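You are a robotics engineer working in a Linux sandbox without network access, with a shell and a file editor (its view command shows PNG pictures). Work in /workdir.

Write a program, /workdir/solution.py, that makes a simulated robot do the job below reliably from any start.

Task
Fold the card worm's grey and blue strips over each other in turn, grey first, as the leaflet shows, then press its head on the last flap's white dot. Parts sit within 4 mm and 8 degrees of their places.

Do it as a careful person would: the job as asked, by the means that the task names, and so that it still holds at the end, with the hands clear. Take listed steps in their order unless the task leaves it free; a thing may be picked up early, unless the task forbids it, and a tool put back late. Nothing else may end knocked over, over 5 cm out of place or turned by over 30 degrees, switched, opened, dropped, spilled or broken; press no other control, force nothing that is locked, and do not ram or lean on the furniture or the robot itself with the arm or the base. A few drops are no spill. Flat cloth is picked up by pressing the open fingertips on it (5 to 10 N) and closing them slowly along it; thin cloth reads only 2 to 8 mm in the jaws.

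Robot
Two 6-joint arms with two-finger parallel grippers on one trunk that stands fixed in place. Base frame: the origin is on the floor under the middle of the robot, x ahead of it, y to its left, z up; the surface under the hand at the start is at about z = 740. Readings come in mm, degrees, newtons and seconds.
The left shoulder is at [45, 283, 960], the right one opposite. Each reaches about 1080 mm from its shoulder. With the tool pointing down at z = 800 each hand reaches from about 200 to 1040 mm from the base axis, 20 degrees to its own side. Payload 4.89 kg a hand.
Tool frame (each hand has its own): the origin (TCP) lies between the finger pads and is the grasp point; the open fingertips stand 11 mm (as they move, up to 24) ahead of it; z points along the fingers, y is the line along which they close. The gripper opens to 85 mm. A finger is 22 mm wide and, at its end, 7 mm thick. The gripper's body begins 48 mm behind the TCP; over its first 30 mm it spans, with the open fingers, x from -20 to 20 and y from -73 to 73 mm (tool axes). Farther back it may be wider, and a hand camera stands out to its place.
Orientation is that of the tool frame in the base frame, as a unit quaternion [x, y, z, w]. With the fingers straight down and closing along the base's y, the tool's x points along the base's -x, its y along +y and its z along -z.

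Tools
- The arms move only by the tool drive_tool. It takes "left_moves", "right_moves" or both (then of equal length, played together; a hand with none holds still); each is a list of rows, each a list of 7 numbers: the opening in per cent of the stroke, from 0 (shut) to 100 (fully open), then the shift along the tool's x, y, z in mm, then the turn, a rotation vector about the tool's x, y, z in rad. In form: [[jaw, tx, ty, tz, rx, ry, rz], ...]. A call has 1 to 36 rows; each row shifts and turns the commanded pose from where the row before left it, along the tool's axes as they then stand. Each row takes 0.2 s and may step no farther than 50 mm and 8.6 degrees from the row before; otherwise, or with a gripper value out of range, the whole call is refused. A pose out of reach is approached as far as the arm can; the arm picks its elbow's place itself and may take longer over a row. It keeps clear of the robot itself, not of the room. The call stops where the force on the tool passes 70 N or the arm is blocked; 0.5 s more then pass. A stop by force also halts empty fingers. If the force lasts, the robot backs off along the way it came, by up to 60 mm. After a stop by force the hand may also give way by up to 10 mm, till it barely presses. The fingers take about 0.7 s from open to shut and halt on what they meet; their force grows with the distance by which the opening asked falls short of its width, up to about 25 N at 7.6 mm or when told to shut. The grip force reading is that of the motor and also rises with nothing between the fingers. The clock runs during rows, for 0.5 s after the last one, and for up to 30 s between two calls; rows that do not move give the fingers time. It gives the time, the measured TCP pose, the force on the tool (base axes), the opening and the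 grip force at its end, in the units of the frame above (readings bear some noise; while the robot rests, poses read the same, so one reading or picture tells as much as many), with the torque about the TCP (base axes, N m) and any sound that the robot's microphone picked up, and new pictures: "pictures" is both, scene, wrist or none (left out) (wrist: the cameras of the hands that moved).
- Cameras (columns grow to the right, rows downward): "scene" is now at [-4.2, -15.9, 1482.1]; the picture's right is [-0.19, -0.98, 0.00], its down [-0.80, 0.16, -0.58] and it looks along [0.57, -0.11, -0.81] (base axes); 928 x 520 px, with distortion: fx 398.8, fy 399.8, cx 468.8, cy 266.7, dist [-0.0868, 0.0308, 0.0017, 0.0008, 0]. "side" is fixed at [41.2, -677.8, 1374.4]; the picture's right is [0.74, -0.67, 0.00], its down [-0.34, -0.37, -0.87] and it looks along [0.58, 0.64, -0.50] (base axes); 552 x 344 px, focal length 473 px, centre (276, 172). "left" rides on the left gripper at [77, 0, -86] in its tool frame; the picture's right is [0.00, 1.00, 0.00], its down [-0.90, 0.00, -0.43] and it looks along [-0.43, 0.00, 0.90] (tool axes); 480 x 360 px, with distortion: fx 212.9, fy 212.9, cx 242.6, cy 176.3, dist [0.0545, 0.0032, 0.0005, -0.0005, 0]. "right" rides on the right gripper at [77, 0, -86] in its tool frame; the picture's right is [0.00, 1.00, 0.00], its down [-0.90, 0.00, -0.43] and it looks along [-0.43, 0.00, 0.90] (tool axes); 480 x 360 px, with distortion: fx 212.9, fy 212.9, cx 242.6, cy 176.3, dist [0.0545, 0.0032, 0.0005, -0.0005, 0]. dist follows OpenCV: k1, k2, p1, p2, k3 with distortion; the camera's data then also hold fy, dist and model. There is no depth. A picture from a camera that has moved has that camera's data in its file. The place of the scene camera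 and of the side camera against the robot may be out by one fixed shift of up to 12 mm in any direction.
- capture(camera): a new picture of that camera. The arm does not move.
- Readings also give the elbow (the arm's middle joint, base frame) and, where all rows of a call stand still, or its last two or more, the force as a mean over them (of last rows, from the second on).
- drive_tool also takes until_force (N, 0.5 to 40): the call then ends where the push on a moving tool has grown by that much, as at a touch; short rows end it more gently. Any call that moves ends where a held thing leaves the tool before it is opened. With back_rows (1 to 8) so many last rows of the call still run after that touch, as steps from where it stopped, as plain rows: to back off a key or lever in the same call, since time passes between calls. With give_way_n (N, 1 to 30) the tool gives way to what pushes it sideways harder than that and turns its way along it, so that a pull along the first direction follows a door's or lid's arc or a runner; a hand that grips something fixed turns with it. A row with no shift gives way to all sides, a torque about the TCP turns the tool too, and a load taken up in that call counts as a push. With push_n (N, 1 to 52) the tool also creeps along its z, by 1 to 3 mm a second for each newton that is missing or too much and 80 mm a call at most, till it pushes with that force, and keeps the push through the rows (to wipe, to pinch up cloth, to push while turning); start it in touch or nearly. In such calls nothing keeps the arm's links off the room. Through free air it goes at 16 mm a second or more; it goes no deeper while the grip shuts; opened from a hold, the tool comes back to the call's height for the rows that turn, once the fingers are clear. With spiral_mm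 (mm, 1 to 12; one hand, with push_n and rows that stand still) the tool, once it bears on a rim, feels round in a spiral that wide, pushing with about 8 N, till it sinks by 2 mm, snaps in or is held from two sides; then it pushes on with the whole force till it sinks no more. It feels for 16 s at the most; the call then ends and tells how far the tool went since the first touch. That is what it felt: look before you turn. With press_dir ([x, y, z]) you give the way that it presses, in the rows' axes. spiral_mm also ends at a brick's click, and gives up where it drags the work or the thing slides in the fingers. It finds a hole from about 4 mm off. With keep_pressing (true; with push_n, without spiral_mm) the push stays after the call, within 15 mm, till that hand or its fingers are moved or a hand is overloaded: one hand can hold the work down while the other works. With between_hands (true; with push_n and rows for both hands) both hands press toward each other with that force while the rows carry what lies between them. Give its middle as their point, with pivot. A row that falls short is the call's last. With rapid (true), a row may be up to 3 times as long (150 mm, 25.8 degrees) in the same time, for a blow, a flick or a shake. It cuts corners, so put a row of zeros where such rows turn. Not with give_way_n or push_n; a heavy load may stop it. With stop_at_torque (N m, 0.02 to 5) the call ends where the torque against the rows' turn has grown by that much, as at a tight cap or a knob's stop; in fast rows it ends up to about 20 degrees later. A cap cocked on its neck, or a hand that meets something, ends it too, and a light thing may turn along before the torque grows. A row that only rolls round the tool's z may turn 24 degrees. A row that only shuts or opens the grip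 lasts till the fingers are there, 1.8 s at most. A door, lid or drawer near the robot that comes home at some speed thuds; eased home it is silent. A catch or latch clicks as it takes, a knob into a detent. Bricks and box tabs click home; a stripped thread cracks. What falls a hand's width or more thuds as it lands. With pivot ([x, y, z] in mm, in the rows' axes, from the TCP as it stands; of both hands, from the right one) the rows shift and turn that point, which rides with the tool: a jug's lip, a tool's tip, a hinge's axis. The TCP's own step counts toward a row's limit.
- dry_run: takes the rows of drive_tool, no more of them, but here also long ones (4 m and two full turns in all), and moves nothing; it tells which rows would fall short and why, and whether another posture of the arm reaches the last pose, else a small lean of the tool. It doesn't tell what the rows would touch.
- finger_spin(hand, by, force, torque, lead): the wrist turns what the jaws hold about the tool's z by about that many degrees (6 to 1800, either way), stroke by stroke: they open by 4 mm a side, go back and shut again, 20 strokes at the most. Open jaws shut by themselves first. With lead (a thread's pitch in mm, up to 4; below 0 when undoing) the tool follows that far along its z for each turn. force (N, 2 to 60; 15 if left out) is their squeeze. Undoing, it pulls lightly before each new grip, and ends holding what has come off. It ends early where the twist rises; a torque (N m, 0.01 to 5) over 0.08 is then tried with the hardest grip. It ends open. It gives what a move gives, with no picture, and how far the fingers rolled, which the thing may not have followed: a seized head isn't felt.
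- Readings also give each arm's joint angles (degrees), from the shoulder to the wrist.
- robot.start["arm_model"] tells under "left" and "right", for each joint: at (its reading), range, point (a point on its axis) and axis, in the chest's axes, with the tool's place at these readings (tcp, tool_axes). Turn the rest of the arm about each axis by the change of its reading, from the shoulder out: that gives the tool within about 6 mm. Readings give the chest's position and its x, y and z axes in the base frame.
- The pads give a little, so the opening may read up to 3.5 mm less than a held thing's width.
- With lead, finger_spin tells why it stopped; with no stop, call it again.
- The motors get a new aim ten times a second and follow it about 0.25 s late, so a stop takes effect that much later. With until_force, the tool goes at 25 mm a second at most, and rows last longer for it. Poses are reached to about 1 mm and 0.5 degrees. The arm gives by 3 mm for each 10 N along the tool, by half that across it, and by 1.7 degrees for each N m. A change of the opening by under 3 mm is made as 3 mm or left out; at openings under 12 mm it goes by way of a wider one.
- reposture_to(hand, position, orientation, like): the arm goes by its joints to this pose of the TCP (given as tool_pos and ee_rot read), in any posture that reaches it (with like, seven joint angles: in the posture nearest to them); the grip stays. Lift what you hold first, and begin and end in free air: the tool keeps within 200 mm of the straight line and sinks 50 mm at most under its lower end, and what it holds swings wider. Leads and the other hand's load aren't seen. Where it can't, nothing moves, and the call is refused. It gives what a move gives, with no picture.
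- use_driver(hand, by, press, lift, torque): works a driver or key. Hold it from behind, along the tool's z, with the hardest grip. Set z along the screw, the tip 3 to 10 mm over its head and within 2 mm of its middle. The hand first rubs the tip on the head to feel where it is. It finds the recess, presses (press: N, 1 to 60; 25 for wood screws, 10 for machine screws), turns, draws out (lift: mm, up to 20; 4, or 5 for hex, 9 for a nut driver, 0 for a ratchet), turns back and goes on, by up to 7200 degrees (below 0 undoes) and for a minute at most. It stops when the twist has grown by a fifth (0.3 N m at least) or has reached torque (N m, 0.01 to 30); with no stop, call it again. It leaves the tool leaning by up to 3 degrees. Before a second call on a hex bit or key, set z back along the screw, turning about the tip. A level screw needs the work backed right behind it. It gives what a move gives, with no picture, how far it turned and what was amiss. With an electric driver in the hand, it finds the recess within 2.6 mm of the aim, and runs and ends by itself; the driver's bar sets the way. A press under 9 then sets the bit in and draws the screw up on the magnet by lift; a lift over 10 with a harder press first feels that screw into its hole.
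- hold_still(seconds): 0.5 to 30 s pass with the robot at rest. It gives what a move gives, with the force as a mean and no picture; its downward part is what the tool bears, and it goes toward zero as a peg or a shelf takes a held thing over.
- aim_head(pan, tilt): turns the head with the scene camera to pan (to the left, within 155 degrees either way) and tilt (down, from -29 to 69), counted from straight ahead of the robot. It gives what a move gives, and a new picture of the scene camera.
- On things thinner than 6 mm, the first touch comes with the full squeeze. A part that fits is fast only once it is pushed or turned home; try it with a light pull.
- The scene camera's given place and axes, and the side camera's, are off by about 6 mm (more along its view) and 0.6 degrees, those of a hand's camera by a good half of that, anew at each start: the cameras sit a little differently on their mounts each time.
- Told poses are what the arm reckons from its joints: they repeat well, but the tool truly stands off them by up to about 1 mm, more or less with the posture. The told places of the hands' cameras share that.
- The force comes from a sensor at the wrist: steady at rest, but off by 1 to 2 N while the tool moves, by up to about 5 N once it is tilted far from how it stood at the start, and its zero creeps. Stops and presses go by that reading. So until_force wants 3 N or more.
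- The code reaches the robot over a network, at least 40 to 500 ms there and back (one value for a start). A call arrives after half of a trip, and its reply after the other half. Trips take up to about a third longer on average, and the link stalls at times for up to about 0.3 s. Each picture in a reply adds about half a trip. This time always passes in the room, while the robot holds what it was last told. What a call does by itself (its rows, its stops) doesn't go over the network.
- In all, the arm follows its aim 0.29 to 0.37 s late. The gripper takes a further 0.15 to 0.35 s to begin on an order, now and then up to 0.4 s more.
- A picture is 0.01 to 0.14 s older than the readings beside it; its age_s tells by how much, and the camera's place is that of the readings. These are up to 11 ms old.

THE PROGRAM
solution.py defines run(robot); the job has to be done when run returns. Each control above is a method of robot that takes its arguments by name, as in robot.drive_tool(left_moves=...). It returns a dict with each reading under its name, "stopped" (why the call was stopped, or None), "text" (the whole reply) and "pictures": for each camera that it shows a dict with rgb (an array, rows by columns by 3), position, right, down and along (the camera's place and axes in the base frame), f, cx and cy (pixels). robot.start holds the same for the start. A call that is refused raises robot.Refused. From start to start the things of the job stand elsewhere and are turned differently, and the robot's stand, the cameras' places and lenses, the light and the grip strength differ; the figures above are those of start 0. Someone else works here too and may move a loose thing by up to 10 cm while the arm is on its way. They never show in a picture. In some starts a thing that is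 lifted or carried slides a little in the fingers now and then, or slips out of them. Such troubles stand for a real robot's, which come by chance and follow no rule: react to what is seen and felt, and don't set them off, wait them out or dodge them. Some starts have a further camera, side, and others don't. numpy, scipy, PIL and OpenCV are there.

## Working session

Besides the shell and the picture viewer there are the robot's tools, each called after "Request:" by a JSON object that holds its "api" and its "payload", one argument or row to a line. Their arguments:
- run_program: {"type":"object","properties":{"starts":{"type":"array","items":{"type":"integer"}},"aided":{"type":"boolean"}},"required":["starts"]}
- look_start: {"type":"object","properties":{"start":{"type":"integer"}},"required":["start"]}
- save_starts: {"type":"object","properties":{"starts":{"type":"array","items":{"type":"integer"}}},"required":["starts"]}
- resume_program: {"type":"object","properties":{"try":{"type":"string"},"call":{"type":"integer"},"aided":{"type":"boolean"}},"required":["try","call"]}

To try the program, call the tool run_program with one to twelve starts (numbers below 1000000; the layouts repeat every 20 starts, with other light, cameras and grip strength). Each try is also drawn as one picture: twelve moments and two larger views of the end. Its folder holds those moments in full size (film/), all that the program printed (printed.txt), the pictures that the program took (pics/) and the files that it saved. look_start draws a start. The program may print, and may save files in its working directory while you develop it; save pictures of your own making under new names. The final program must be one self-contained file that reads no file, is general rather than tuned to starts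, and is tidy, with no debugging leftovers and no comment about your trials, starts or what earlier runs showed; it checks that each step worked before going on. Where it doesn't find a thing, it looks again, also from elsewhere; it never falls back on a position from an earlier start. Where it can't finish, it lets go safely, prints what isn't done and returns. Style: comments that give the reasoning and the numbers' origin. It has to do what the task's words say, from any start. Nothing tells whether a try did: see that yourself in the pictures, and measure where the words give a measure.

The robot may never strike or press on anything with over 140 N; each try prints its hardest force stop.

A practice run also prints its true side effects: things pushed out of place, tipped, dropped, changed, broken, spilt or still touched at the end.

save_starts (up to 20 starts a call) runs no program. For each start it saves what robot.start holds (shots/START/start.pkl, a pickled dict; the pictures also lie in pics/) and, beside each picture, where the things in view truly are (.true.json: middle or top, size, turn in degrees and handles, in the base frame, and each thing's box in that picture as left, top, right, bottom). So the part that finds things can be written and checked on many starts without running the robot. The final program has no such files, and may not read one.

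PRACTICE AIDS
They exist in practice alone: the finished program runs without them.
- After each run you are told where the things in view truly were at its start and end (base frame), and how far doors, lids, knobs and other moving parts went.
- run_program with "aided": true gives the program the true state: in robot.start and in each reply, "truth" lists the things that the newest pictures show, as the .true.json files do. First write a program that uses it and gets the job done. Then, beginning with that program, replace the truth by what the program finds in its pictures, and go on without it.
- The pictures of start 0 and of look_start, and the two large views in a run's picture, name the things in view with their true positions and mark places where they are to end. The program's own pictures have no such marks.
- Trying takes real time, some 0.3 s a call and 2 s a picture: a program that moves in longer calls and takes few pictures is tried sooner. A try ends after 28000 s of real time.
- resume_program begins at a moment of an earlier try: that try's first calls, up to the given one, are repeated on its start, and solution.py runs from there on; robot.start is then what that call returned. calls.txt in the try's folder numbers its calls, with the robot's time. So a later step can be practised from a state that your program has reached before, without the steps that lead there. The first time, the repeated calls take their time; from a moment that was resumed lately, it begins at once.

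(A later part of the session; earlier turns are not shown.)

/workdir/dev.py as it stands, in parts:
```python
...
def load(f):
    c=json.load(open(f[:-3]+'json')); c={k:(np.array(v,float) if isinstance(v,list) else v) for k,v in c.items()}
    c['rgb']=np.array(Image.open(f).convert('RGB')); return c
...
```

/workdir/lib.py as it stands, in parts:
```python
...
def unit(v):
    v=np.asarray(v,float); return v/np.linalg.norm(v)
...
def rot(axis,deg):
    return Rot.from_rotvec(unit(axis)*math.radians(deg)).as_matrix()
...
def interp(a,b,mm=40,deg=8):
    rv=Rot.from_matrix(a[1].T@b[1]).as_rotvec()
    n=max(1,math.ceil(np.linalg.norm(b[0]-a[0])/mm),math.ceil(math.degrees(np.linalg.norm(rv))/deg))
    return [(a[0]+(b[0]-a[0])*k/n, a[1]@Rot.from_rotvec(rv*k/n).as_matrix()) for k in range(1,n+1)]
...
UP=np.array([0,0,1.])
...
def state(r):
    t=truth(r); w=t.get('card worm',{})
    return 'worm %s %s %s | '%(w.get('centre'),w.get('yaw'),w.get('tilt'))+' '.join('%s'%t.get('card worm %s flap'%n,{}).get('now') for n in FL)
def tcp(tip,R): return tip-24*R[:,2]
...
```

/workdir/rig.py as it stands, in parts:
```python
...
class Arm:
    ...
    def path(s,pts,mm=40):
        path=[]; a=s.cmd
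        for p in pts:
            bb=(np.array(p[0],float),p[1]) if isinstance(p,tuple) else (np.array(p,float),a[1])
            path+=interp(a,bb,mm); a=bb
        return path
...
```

View /workdir/pics/s.png

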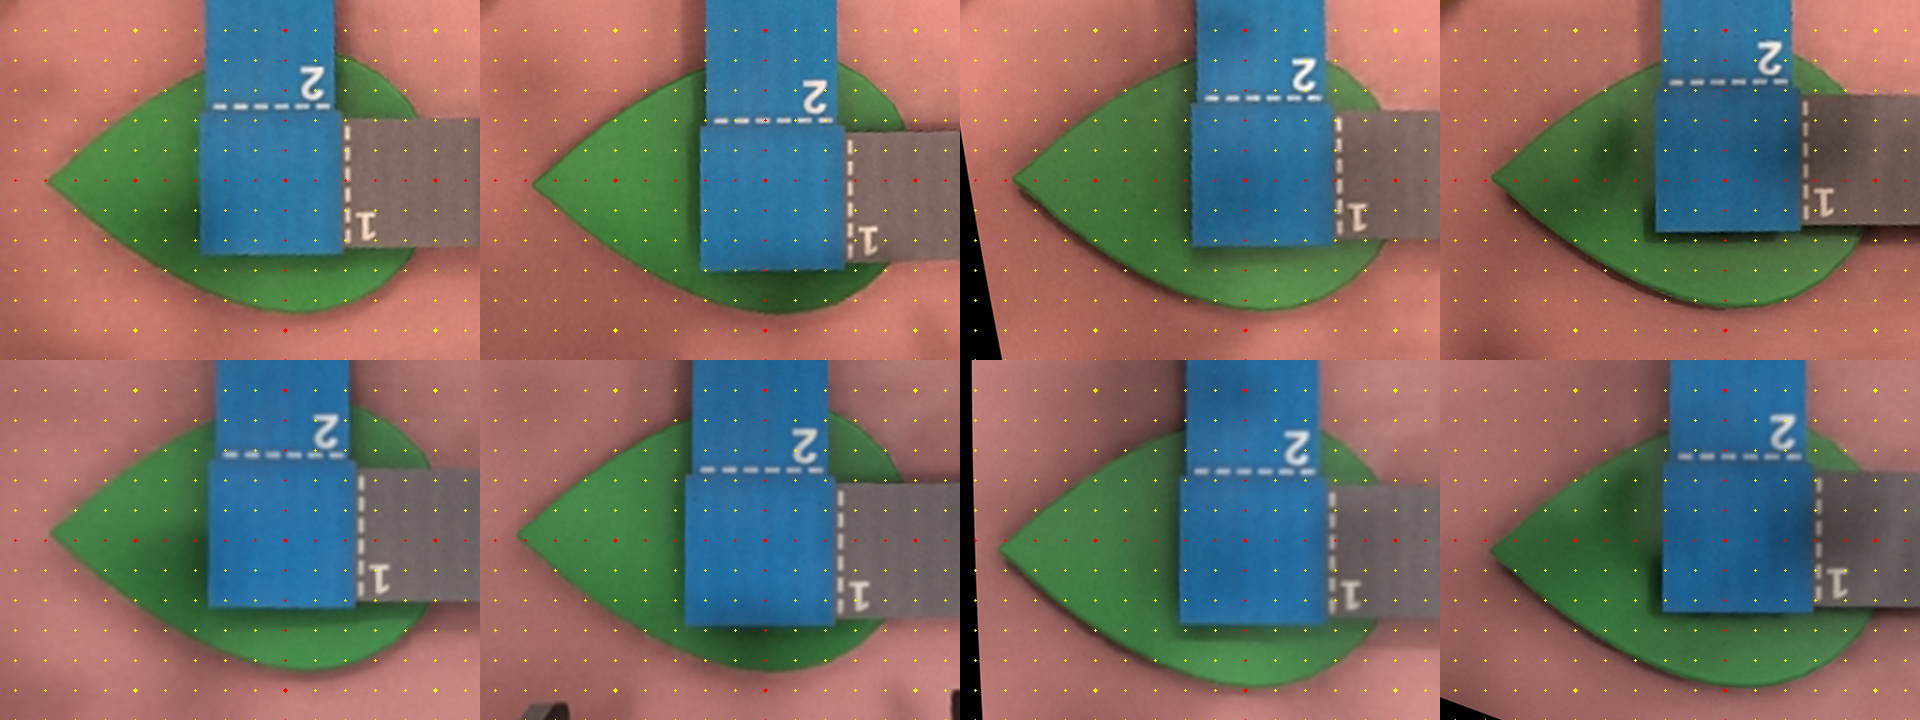

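```bash
cd /workdir && cat > m2.py <<'E'
import pickle,numpy as np
for st in (0,1,5,6,8,12):
    L=pickle.load(open(f'runs/021_start{st}/log.pkl','rb'))
    print(st)
    last={}
    for i,(tag,cam,c,T,rd) in enumerate(L):
        for t in T or []:
            if t['name'] in('card worm','worm head','concertina leaflet','concertina project board'):
                s=(t['centre'],t['yaw'],t['tilt'])
                if last.get(t['name'])!=s: print('  ',i,tag,t['name'],s)
                last[t['name']]=s
E
python m2.py; for s in 0 1 5 6 8 12; do tail -3 runs/021_start$s/printed.txt; done
python - <<'E'
from PIL import Image
import glob
W=Image.new('RGB',(1800,900))
k=0
for s in (0,1,5):
    fs=sorted(glob.glob(f'/workdir/runs/021_start{s}/pics/*_right.png'))[-2:]
    for f in fs:
        W.paste(Image.open(f).crop((170,160,320,290)).resize((520,450),Image.LANCZOS),(600*(k//2),450*(k%2))); k+=1
W.save('/workdir/pics/s.png')
E
```

```text
0
   0 scene card worm ([552.0, -39.0, 762.0], -100.0, 0)
   0 scene worm head ([450.0, -123.0, 772.0], -58.0, 0)
   0 scene concertina project board ([585.0, -38.0, 744.0], -91.0, 0)
   1 worm concertina leaflet ([744.0, -40.0, 882.0], -91.0, 0)
   11 held worm head ([450.0, -124.0, 776.0], -58.0, 0)
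1
   0 scene card worm ([439.0, -54.0, 762.0], -92.0, 0)
   0 scene worm head ([262.0, 20.0, 772.0], 169.0, 0)
   0 scene concertina project board ([486.0, -11.0, 744.0], -92.0, 0)
   1 worm concertina leaflet ([645.0, -17.0, 882.0], -92.0, 0)
   11 held worm head ([262.0, 20.0, 776.0], 169.0, 0)
5
   0 scene card worm ([452.0, -153.0, 762.0], 98.0, 0)
   0 scene worm head ([463.0, 8.0, 772.0], 151.0, 0)
   0 scene concertina project board ([606.0, -102.0, 744.0], -90.0, 0)
   1 worm concertina leaflet ([765.0, -102.0, 882.0], -90.0, 0)
   11 held worm head ([463.0, 8.0, 776.0], 151.0, 0)
6
   0 scene card worm ([416.0, 91.0, 762.0], -59.0, 0)
   0 scene worm head ([422.0, -39.0, 772.0], 39.0, 0)
   0 scene concertina project board ([482.0, 74.0, 744.0], -87.0, 0)
   0 scene concertina leaflet ([641.0, 83.0, 882.0], -87.0, 0)
   11 held worm head ([423.0, -39.0, 776.0], 39.0, 0)
8
   0 scene card worm ([415.0, -116.0, 762.0], -106.0, 0)
   0 scene worm head ([321.0, 81.0, 772.0], 95.0, 0)
   0 scene concertina project board ([469.0, -14.0, 744.0], -90.0, 0)
   1 worm concertina leaflet ([627.0, -15.0, 882.0], -90.0, 0)
   11 held worm head ([321.0, 81.0, 776.0], 95.0, 0)
12
   0 scene card worm ([586.0, -106.0, 762.0], -91.0, 0)
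   0 scene worm head ([477.0, 104.0, 772.0], 72.0, 0)
   0 scene concertina project board ([632.0, -62.0, 744.0], -91.0, 0)
   1 worm concertina leaflet ([791.0, -65.0, 882.0], -91.0, 0)
   11 held worm head ([476.0, 104.0, 776.0], 72.0, 0)
180 [25.3, 34.5, 0.0, 94.8, 129.1, 90.1, 25.3]
270 [28.9, 30.6, 0.0, 94.5, 125.3, 90.2, -61.3]
340 [28.5, 30.3, 0.0, 102.5, 132.9, 89.8, -131.7]
180 [29.0, 24.2, 0.0, 112.5, 136.7, 90.0, 29.0]
270 [33.4, 20.3, 0.0, 110.9, 131.3, 90.0, -56.6]
340 [33.2, 20.7, 0.0, 118.2, 139.1, 89.8, -126.7]
180 [15.0, 17.5, 0.0, 123.3, 140.7, 89.8, 14.9]
270 [19.7, 11.7, 0.0, 122.7, 134.6, 90.0, -70.2]
340 [18.4, 12.8, 0.0, 130.0, 142.7, 89.8, -141.6]
180 [42.1, 33.4, 0.0, 96.8, 129.9, 90.1, 42.2]
270 [46.0, 30.9, 0.0, 93.9, 124.8, 90.0, -44.1]
340 [46.6, 30.9, 0.0, 101.3, 132.1, 90.1, -113.4]
180 [23.8, 18.5, 0.0, 121.8, 140.2, 90.0, 23.9]
270 [28.6, 13.6, 0.0, 120.5, 134.3, 90.1, -61.4]
340 [28.0, 14.5, 0.0, 127.7, 142.2, 89.8, -131.9]
180 [18.6, 33.3, 0.0, 96.9, 130.0, 90.2, 18.6]
270 [22.0, 28.8, 0.0, 97.4, 126.4, 89.9, -67.8]
340 [21.3, 28.8, 0.0, 105.0, 133.7, 89.9, -138.9]
```

View /workdir/pics/s.png

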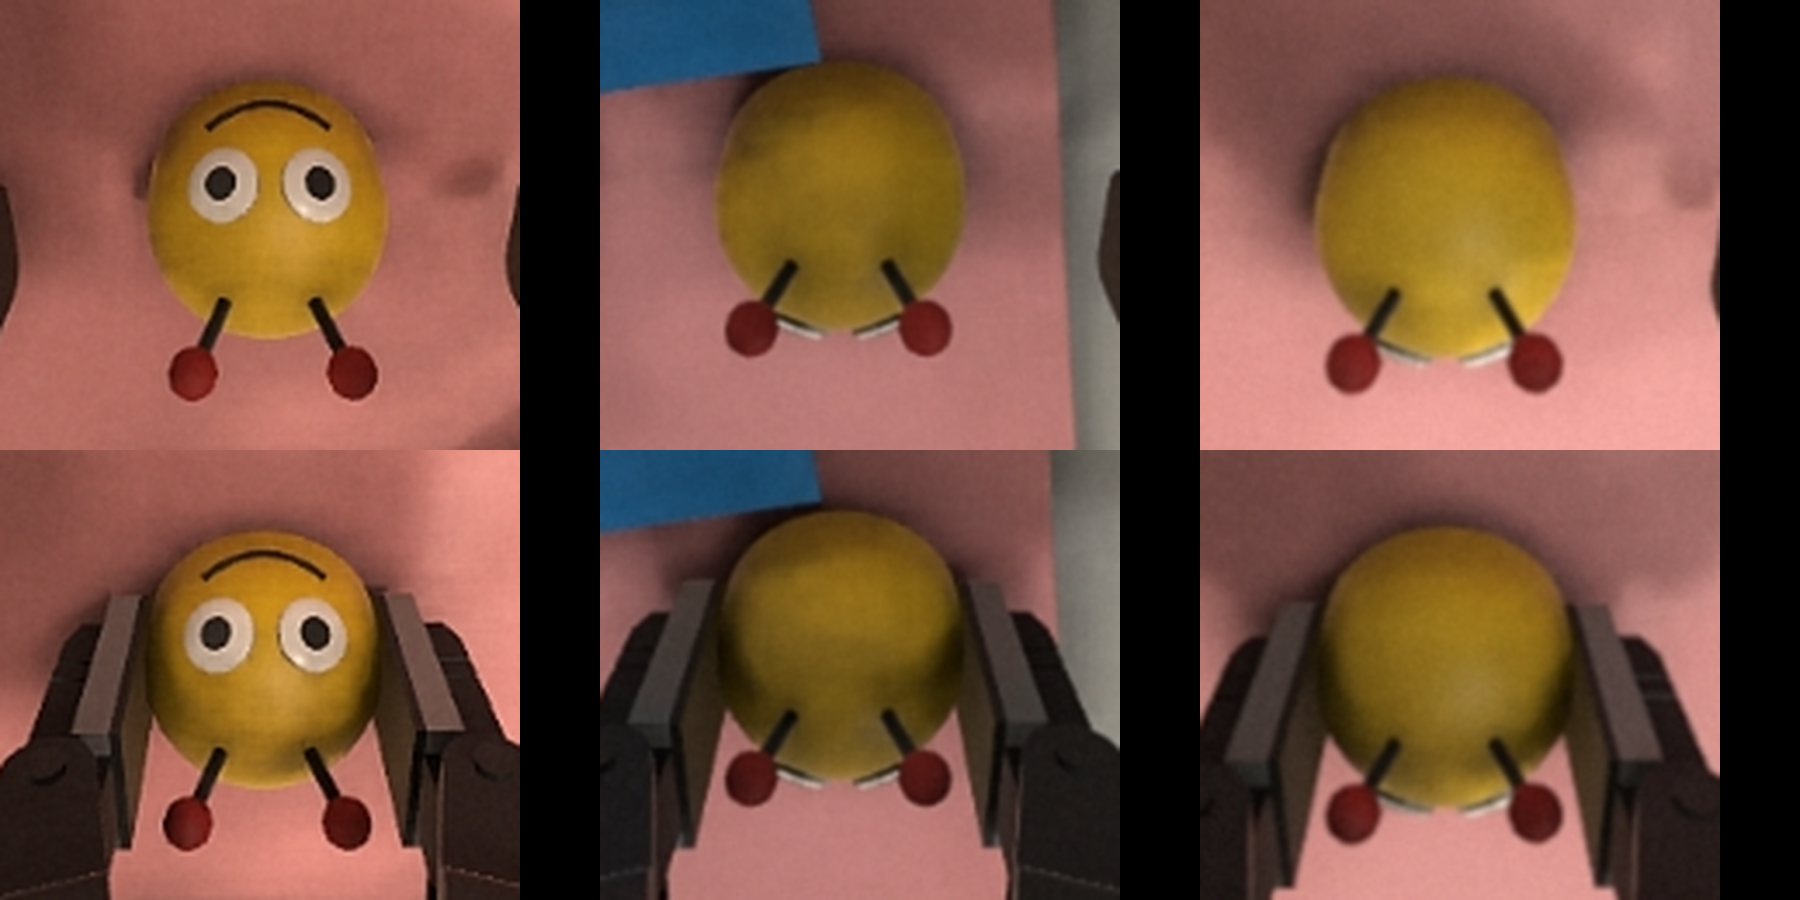

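```bash
cd /workdir && ls runs/018_start9/film runs/020_start9/film runs/019_start9/pics | head -80; cat runs/018_start9/printed.txt | tail -30
```

```text
runs/018_start9/film:
00_121s.png
01_148s.png
02_186s.png
03_210s.png
04_250s.png
05_287s.png
06_330s.png
07_358s.png
08_377s.png
09_393s.png
10_405s.png
11_420s.png

runs/019_start9/pics:
309_scene.json
309_scene.png
312_scene.json
312_scene.png
316_scene.json
316_scene.png
319_scene.json
319_scene.png
323_scene.json
323_scene.png
326_scene.json
326_scene.png
330_scene.json
330_scene.png
333_scene.json
333_scene.png
337_scene.json
337_scene.png
340_scene.json
340_scene.png
344_scene.json
344_scene.png
347_scene.json
347_scene.png
351_scene.json
351_scene.png
354_scene.json
354_scene.png
358_scene.json
358_scene.png

runs/020_start9/film:
00_405s.png
01_408s.png
02_417s.png
03_423s.png
04_433s.png
05_437s.png
06_446s.png
07_452s.png
08_461s.png
09_466s.png
10_475s.png
11_475s.png
left_mean force: [0.25, -0.23, -0.29]
left_ft_torque: [0.01, 0.07, -0.01]
left_grip_width: 0.0
left_finger_force: 33.9
left_joint angles: [-2.4, -19.1, 0.0, 126.8, 107.6, 89.9, -2.2]
left_elbow: [-78.8, 406.9, 1362.0]
right_tool_pos: [401.6, 0.8, 812.8]
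right_ee_rot: [-0.315, 0.949, -0.005, -0.001]
right_ft_force: [-3.4, -1.6, 15.5]
right_mean force: [-3.21, -0.65, 13.46]
right_ft_torque: [-0.17, -0.1, 0.01]
right_grip_width: 40.0
right_finger_force: 42.9
right_joint angles: [36.8, 23.4, 0.0, 115.4, 138.4, 90.5, 0.1]
right_elbow: [191.1, -313.0, 1349.8]
right joints allow a turn about the tool's z of: [170.0, -170.0]
chest position: [-0.1, 0.1, 960.0]
chest axes: [[1.0, 0.0, 0.0003], [0.0, 1.0, 0.0], [-0.0003, 0.0, 1.0]]
head pan, tilt: [-0.1, 58.3]
# pressed [411, -9, 762.0] -45.0 0 | 180.8 180.9 -180.8 -181.5 181.2 180.7 -181.7
{'name': 'worm head', 'centre': [402.0, 1.0, 810.0], 'size': [42.0, 42.0, 46.0], 'yaw': 135.0, 'tilt': 0, 'foot_top_z': [787.0, 833.0]}
# done [411, -9, 762.0] -45.0 0 | 180.7 180.7 -180.6 -181.3 180.8 180.6 -181.4
    first grey [-1. -0. 26.] pivot [22. -0. 26.] 180.7
    first blue [-1. -0. 28.] pivot [-1. 23. 27.] 180.7
    second grey [-1. -0. 30.] pivot [-23.  -0.  28.] -180.6
    second blue [-1. -0. 32.] pivot [ -1. -23.  30.] -181.3
    third grey [-1. -0. 34.] pivot [22. -0. 32.] 180.8
    third blue [ -1. -13.  36.] pivot [-1. 23. 34.] 180.6
    last grey [ 9. -0. 37.] pivot [-23.  -0.  36.] -181.4
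{'name': 'worm head', 'centre': [402.0, 1.0, 810.0], 'size': [42.0, 42.0, 46.0], 'yaw': 135.0, 'tilt': 1, 'foot_top_z': [787.0, 834.0]}
```

View /workdir/runs/018_start9/film.png

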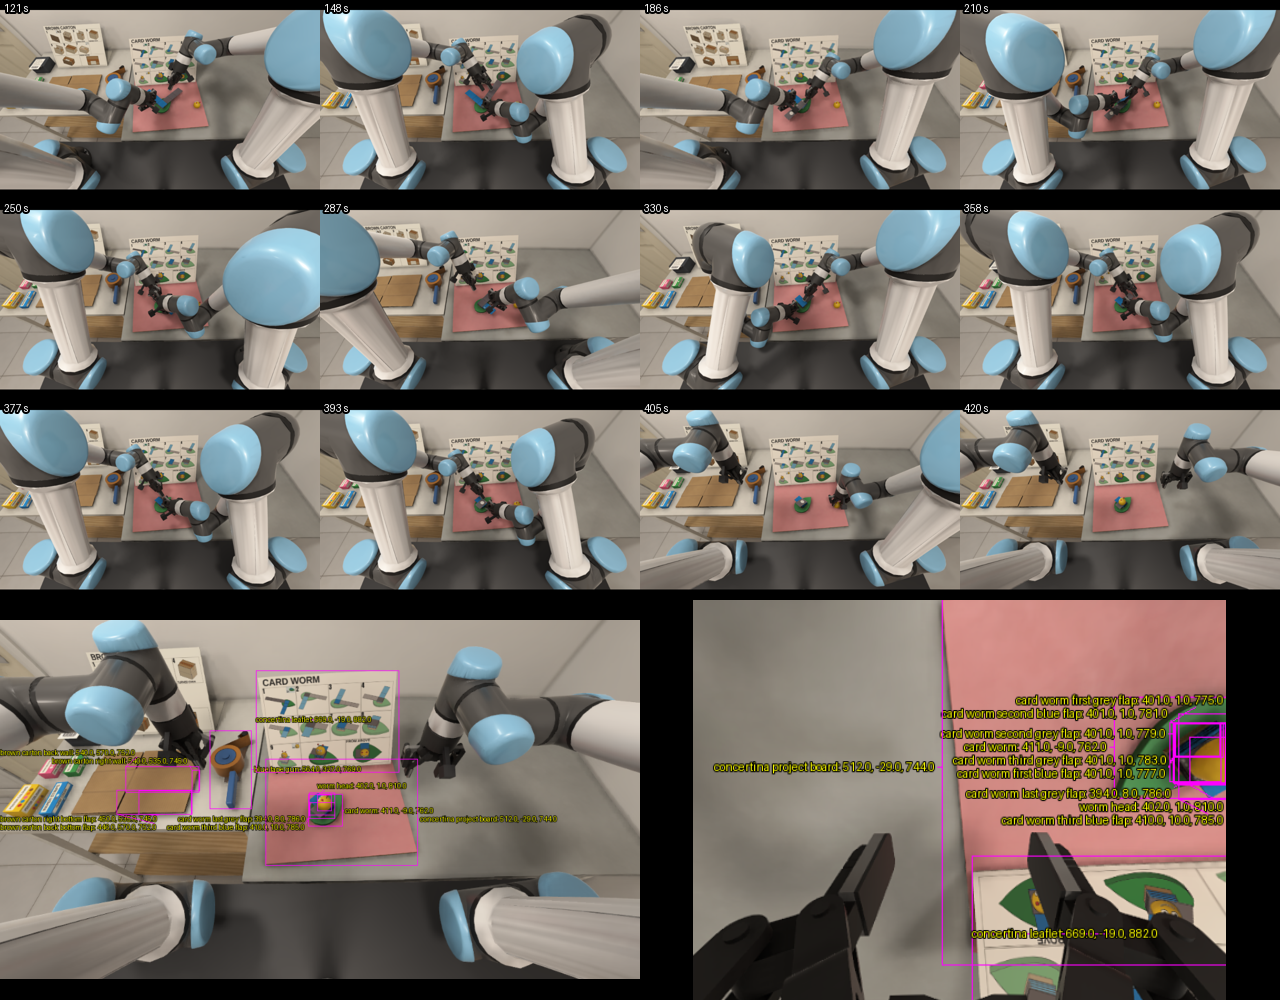

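```bash
cd /workdir
cat > v0.py <<'E'
import numpy as np, cv2, math, pickle
from scipy.spatial.transform import Rotation as Rot
from lib import UP, unit, rot
def az(a): return np.array([math.cos(math.radians(a)),math.sin(math.radians(a)),0.])
PROTO={'pink':(0,0),'green':(-1.06,-.57),'blue':(-1.28,.37),'grey':(-.32,-.01),'yellow':(-.16,-1.1),'red':(1.0,0)}
class View:
    def __init__(s,c):
        s.rgb=c['rgb'].astype('f4'); s.pos=np.array(c['position'],float); s.R=np.array([c['right'],c['down'],c['along']],float)
        s.K=np.array([[c['f'],0,c['cx']],[0,c.get('fy',c['f']),c['cy']],[0,0,1.]]); s.dist=np.array(c.get('dist',[0]*5),float); s.fix=np.zeros(6)
        L=np.log(cv2.GaussianBlur(s.rgb,(0,0),.7)+4); ch=np.dstack([L[...,0]-L[...,1],L[...,2]-L[...,1]])
        m=(np.abs(ch[...,0]-.42)<.16)&(np.abs(ch[...,1]+.02)<.13)&(s.rgb[...,0]>80)
        s.pink=np.median(ch[m],0); s.ch=ch-s.pink; s.level=np.median(s.rgb[m][:,1])
        D=np.stack([np.linalg.norm(s.ch-p,axis=2) for p in PROTO.values()]); s.cls=D.argmin(0).astype('u1'); s.cls[(D.min(0)>.6)]=9
    def project(s,P,fix=None):
        fix=s.fix if fix is None else fix
        d=((np.asarray(P,float)-s.pos)@s.R.T-fix[3:])@Rot.from_rotvec(np.radians(fix[:3])).as_matrix()
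        x=d[...,0]/d[...,2]; y=d[...,1]/d[...,2]; k=s.dist; r2=x*x+y*y; g=1+k[0]*r2+k[1]*r2*r2
        return np.stack([s.K[0,2]+s.K[0,0]*(x*g+2*k[2]*x*y+k[3]*(r2+2*x*x)),s.K[1,2]+s.K[1,1]*(y*g+k[2]*(r2+2*y*y)+2*k[3]*x*y)],-1)
    def eye(s): return s.pos+s.fix[3:]@s.R
    def edges(s,uv,n,inner,outer,reach):
        t=np.arange(-reach-4,reach+4.1,.5); g=(uv[:,None]+t[None,:,None]*n[:,None]).astype('f4')
        c=cv2.remap(s.rgb,g[...,0],g[...,1],cv2.INTER_LINEAR); k=cv2.remap(s.cls,g[...,0],g[...,1],cv2.INTER_NEAREST,borderValue=9)
        names=list(PROTO); p=PROTO[inner]+s.pink; e=unit(np.exp([p[0],0,p[1]]))
        f=np.linalg.norm(c-(c@e)[...,None]*e,axis=2); grad=(f[:,10:-6]+f[:,9:-7]-f[:,7:-9]-f[:,6:-10])
        ok=(k[:,2:-14]==names.index(inner))&(k[:,:-16]==names.index(inner))&(k[:,14:-2]==names.index(outer))&(k[:,16:]==names.index(outer))
        sc=np.where(ok,grad,0); j=sc.argmax(1); i=np.arange(len(uv)); good=(sc[i,j]>10)&(j>0)&(j<sc.shape[1]-1)
        j=np.clip(j,1,sc.shape[1]-2); a,b,c_=grad[i,j-1],grad[i,j],grad[i,j+1]; good&=(b>=a)&(b>=c_)
        off=t[8:-8][j]+.25*(a-c_)/np.minimum(a-2*b+c_,-1e-3)
        return uv+off[:,None]*n,good
def truth_worm(Ts):
    T={t['name']:t for tt in Ts for t in tt}; A=[];B=[]
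    for n,(a,b) in {'first grey':(22.5,0),'second grey':(67.5,0),'third grey':(112.5,0),'last grey':(157.5,0),'first blue':(0,22.5),'second blue':(0,67.5),'third blue':(0,112.5)}.items():
        t=T.get('card worm %s flap'%n)
        if t: A.append(complex(a,b)); B.append(complex(*t['pivot'][:2]))
    A=np.array(A);B=np.array(B); z=np.vdot(A-A.mean(),B-B.mean()); z/=abs(z); O=B.mean()-z*A.mean()
    return np.array([O.real,O.imag,math.degrees(np.angle(z))])
E
cat > m3.py <<'E'
from v0 import *
from scipy.optimize import least_squares
from scipy.interpolate import CubicSpline
S=(0,1,5,6,8,12); D={}
for st in S:
    L=pickle.load(open(f'runs/021_start{st}/log.pkl','rb'))
    D[st]=([View(l[2]) for l in L if l[0]=='worm'],truth_worm([l[3] for l in L]))
TH=np.array([0,20,40,60,80,100,120,135,150,160,170,180.])
r0=np.array([49,48.5,47,45.5,44.5,44.5,47.5,52,59,64.5,71.5,79.5])
th=np.r_[np.arange(-177,178,3.)]
def outline(r,t):
    R=CubicSpline(TH,r,bc_type=((1,0),'not-a-knot'))(np.abs(t)); return np.stack([R*np.cos(np.radians(t)),R*np.sin(np.radians(t)),0*t],-1)
def world(p,P): return P@rot(UP,p[2]).T+[p[0],p[1],749]
x=np.r_[r0,12,np.concatenate([np.r_[D[st][1],np.zeros(6)] for st in S])]
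for it,reach in enumerate((9,5,3,3)):
    obs=[]
    for i,st in enumerate(S):
        p=x[13+9*i:22+9*i]
        for V in D[st][0]:
            V.fix=p[3:]; P=world(p,outline(x[:12],th)); T=world(p,outline(x[:12],th+.3))-P; N=np.cross(T,UP)
            top=(np.sum(N*(V.eye()-P),1)<0); P[:,2]+=x[12]*top
            uv=V.project(P); t=V.project(P+T)-uv; n=np.c_[-t[:,1],t[:,0]]; n/=np.linalg.norm(n,axis=1)[:,None]
            n*=np.sign(np.sum(n*(V.project(P+N)-uv),1))[:,None]
            e,g=V.edges(uv,n,'green','pink',reach); obs.append((i,V,th[g],top[g],e[g],n[g]))
    def res(x):
        out=[]
        for i,V,t,top,e,n in obs:
            p=x[13+9*i:22+9*i]; P=world(p,outline(x[:12],t)); P[:,2]+=x[12]*top
            out.append(np.sum((V.project(P,p[3:])-e)*n,1)/.7)
        for i,st in enumerate(S):
            p=x[13+9*i:22+9*i]; out.append((p[:3]-D[st][1])/[.5,.5,.2]); out.append(p[3:]/[.3,.3,.3,2,2,3])
        out.append((x[:12]-r0)/5); out.append([(x[12]-12)/1])
        return np.concatenate(out)
    s=least_squares(res,x,loss='soft_l1'); x=s.x; r=res(x)[:-13-54]*.7
    print(len(r),r.std(),np.round(x[:13],1))
for i,st in enumerate(S):
    p=x[13+9*i:22+9*i]; print(st,np.round(p[:3]-D[st][1],2),np.round(p[3:],2),[len(o[2]) for o in obs if o[0]==i])
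pickle.dump({st:x[13+9*i:22+9*i] for i,st in enumerate(S)},open('cal21.pkl','wb'))
o=outline(x[:12],np.arange(0,181,1.)); print([(u,round(float(np.interp(u,o[::-1,0],o[::-1,1])),1)) for u in (-78,-70,-60,-50,-40,-30,-20,-10,0,10,20,30,35,40,45,48)])
import matplotlib; matplotlib.use('Agg'); import matplotlib.pyplot as plt
k=0; plt.figure(figsize=(14,5))
for i,V,t,top,e,n in obs:
    plt.scatter(t,r[k:k+len(t)],c=np.where(top,'b','r'),s=5); k+=len(t)
plt.ylim(-2,2); plt.grid(); plt.savefig('pics/s.png')
E
python m3.py
```

```text
1761 0.3829356521756168 [49.3 51.3 50.2 48.3 46.2 45.1 45.9 48.8 54.5 60.8 69.3 81.1 11.6]
1864 0.3337189778458408 [48.9 51.4 50.3 48.4 46.4 45.2 46.1 49.  54.7 60.8 69.3 81.4 11.9]
1862 0.31385444516886196 [49.  51.4 50.3 48.4 46.4 45.2 46.1 49.  54.7 60.8 69.3 81.4 11.8]
1861 0.3101955345182273 [49.2 51.4 50.4 48.4 46.4 45.2 46.1 49.  54.7 60.8 69.3 81.5 11.9]
0 [-0.08  0.54  0.07] [-0.64  0.1   0.33 -0.76 -2.2  -6.77] [80, 78, 78, 74]
1 [-0.1   0.3  -0.03] [-0.12  0.24  0.    1.92  1.84 -0.1 ] [79, 79, 78, 76]
5 [ 0.03  0.17 -0.03] [-0.17  0.01 -0.11  1.96 -1.69  3.36] [78, 77, 79, 73]
6 [-0.32 -0.6  -0.  ] [-0.25  0.09  0.    0.83 -1.81  3.71] [79, 80, 78, 76]
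8 [ 0.11 -0.09 -0.01] [-0.31 -0.19 -0.15  2.5  -0.25  5.99] [79, 79, 78, 76]
12 [ 0.06 -0.03  0.16] [ 0.21 -0.26  0.27  1.21  1.3  -3.57] [80, 79, 78, 70]
[(-78, 3.4), (-70, 10.6), (-60, 18.7), (-50, 25.7), (-40, 31.7), (-30, 36.9), (-20, 41.1), (-10, 44.1), (0, 45.6), (10, 45.5), (20, 43.5), (30, 38.9), (35, 35.4), (40, 31.0), (45, 24.9), (48, 18.7)]Traceback (most recent call last):
  File "/workdir/m3.py", line 40, in <module>
    import matplotlib; matplotlib.use('Agg'); import matplotlib.pyplot as plt
    ^^^^^^^^^^^^^^^^^
ModuleNotFoundError: No module named 'matplotlib'
```

```bash
cd /workdir && cat > m4.py <<'E'
from v0 import *
from scipy.optimize import least_squares
cal=pickle.load(open('cal21.pkl','rb')); S=list(cal)
def ray(V,uv):
    xy=cv2.undistortPoints(np.array(uv,float).reshape(-1,1,2),V.K,V.dist).reshape(-1,2); d=np.c_[xy,np.ones(len(xy))]
    d=d@Rot.from_rotvec(np.radians(V.fix[:3])).as_matrix().T@V.R; return d/np.linalg.norm(d,axis=1)[:,None]
def tri(ls):
    A=sum(np.eye(3)-np.outer(d,d) for p,d in ls); b=sum((np.eye(3)-np.outer(d,d))@p for p,d in ls); X=np.linalg.solve(A,b)
    return X,max(np.linalg.norm(np.cross(X-p,d)) for p,d in ls)
prof=[]
for st in S:
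    L=pickle.load(open(f'runs/021_start{st}/log.pkl','rb'))
    Vs=[View(l[2]) for l in L if l[0] in('head','around')]
    h=[t for t in L[0][3] if t['name']=='worm head'][0]; C=np.array([*h['centre'][:2],749.]); M=np.array([az(h['yaw']-90),az(h['yaw']),UP])
    tips={1:[],-1:[]}; eyes={1:[],-1:[]}; sil=[]
    for V in Vs:
        V.fix=cal[st][3:]
        n,lab,stt,cen=cv2.connectedComponentsWithStats((V.cls==5).astype('u1'))
        for sg in (1,-1):
            p=V.project(C+np.array([-3,sg*11,56])@M); dd=np.linalg.norm(cen-p,axis=1)+1000*(stt[:,4]<20); j=dd.argmin()
            if dd[j]<10: tips[sg].append((V.eye(),ray(V,cen[j])[0]))
        c=V.project(C+UP*25); yy,xx=np.mgrid[:360,:480]
        w=((V.cls==3)&(V.rgb[...,2]>.8*V.level)&(np.hypot(xx-c[0],yy-c[1])<40)).astype('u1')
        n,lab,stt,cen=cv2.connectedComponentsWithStats(w)
        for sg in (1,-1):
            nrm=unit([17,sg*8,10])@M; E=C+UP*25+21*nrm
            if nrm@unit(V.eye()-E)<.55: continue
            p=V.project(E); dd=np.linalg.norm(cen-p,axis=1)+1000*(stt[:,4]<20); j=dd.argmin()
            if dd[j]<10: eyes[sg].append((V.eye(),ray(V,stt[j,:2]+(stt[j,2:4]-1)/2)[0]))
        a=np.radians(np.arange(0,360,4)); nn=np.c_[np.cos(a),np.sin(a)]; R=21*V.K[0,0]/np.linalg.norm(V.eye()-C-UP*25)
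        e,g=V.edges(c+R*nn,nn,'yellow','pink',7); sil.append((V.eye(),ray(V,e[g])))
    out=[]
    for F in (tips,eyes):
        for sg in (1,-1):
            if len(F[sg])>1: X,e=tri(F[sg]); out.append('%s %.1f n%d'%(np.round(M@(X-C),1),e,len(F[sg])))
    print(st,out)
    prof.append((C,sil))
# support function of the profile: for each silhouette ray find tangent plane approx via neighbours
def mind(p,d,C,par):
    z=np.linspace(0,46,93); r=np.interp(z,ZS,par)
    t=(C[2]+z[None]-p[2])/d[:,2:]; Q=p[:2]+t[...,None]*d[:,None,:2]-C[:2]
    return (np.linalg.norm(Q,axis=2)-r).min(1)*np.abs(d[:,2])
ZS=np.array([0,3,7,12,18,24,30,35,40,43,45,46.]); r0=np.array([12,15,17.5,19.5,20.7,21,20.3,18.5,14.5,10.5,6,1])
def res(x):
    o=[mind(p,d,C+[*x[12+2*i:14+2*i],0],x[:12]) for i,(C,sil) in enumerate(prof) for p,d in sil]
    return np.concatenate(o+[(x[:12]-r0)/5,x[12:]/2])
s=least_squares(res,np.r_[r0,np.zeros(12)],loss='soft_l1',f_scale=.3,diff_step=1e-3,x_scale=1); print(np.round(s.x,1),s.fun.std())
# plain sphere
for i,(C,sil) in enumerate(prof):
    f=lambda x:np.concatenate([np.linalg.norm(np.cross(C+x[:3]-p,d),axis=1)-x[3] for p,d in sil[:4]])
    s=least_squares(f,[0,0,25,21]); print(np.round(s.x,2),round(s.fun.std(),2))
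E
python m4.py
```

```text
0 ['[-3.3 10.9 45.2] 1.1 n4', '[ -3.2 -11.2  44.5] 0.4 n4', '[14.3  6.3 24.2] 0.0 n2', '[14.2 -7.8 24.6] 0.3 n2']
1 ['[-3.  10.7 44.6] 0.2 n4', '[ -2.6 -11.9  46.2] 1.6 n4']
5 ['[-3.5 11.3 43.9] 0.4 n4', '[ -3.3 -10.8  43.9] 0.3 n4']
6 ['[-2.7 10.7 44.6] 0.5 n4', '[ -2.7 -11.4  44.8] 0.5 n4', '[15.4  6.8 26.6] 0.0 n2', '[15.1 -7.5 25.8] 0.1 n2']
8 ['[-2.9 11.1 44.2] 0.2 n4', '[ -2.1 -11.3  44.6] 1.6 n4']
12 ['[-3.4 10.7 44.3] 0.1 n4', '[ -3.3 -11.4  44.3] 0.4 n4', '[14.4  6.7 25.5] 0.2 n2', '[14.8 -7.5 26.2] 0.1 n2']
[12.  15.  17.5 21.2 19.8 17.6 15.1 12.9 10.8  9.5  6.   1.  -0.3  0.2
  0.2  0.6 -0.2  0.3 -0.3 -0.4  0.5  0.2 -0.4 -0.2] 0.7232783372489019
[-0.22  0.07 10.71 21.37] 0.72
[ 0.18  0.42 10.14 20.96] 0.57
[-0.09  0.05  9.85 21.31] 0.55
[-0.22 -0.36 10.7  21.11] 0.67
[ 0.31  0.25 10.47 21.07] 0.68
[-0.44 -0.27 10.64 21.18] 0.7
```

```bash
cd /workdir && cat >> m4.py <<'E'
print('ellipsoid')
def dist(p,d,C,par):
    zc,a,cu,cl=par; z=np.linspace(0,zc+cu,150); r=a*np.sqrt(np.clip(1-((z-zc)/np.where(z>zc,cu,cl))**2,0,1))
    t=(C[2]+z[None]-p[2])/d[:,2:]; Q=p[:2]+t[...,None]*d[:,None,:2]-C[:2]
    return (np.linalg.norm(Q,axis=2)-r).min(1)*np.abs(d[:,2])
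def res(x): return np.concatenate([dist(p,d,C+[*x[4+2*i:6+2*i],0],x[:4]) for i,(C,sil) in enumerate(prof) for p,d in sil]+[x[4:]/2])
s=least_squares(res,np.r_[11,21,24,20,np.zeros(12)],loss='soft_l1',f_scale=.3); print(np.round(s.x,1),s.fun.std(),np.median(np.abs(s.fun)))
E
python m4.py | tail -2
python - <<'E'
import sys; sys.path.insert(0,'/workdir')
from PIL import Image
import glob
W=Image.new('RGB',(1800,900)); k=0
for s in (0,6,12):
    fs=sorted(glob.glob(f'/workdir/runs/021_start{s}/pics/*_right.png'))[-6:-2]
    for f in fs:
        W.paste(Image.open(f).crop((200,110,290,200)).resize((300,300),Image.LANCZOS),(300*(k%6),300*(k//6))); k+=1
W.paste(Image.open('/workdir/runs/021_start0/pics/020_right.png').crop((350,180,470,280)).resize((360,300),Image.LANCZOS),(0,600))
W.paste(Image.open('/workdir/runs/021_start0/pics/004_scene.png').crop((510,222,550,262)).resize((300,300),Image.LANCZOS),(400,600))
W.save('/workdir/pics/s.png')
E
```

```text
[11.3 20.5 24.7 56.6 -0.1  0.3  0.2  0.3 -0.4 -0.  -0.3 -0.3  0.2  0.2
 -0.6 -0.2] 0.49351737460558937 0.1862132271505697
```

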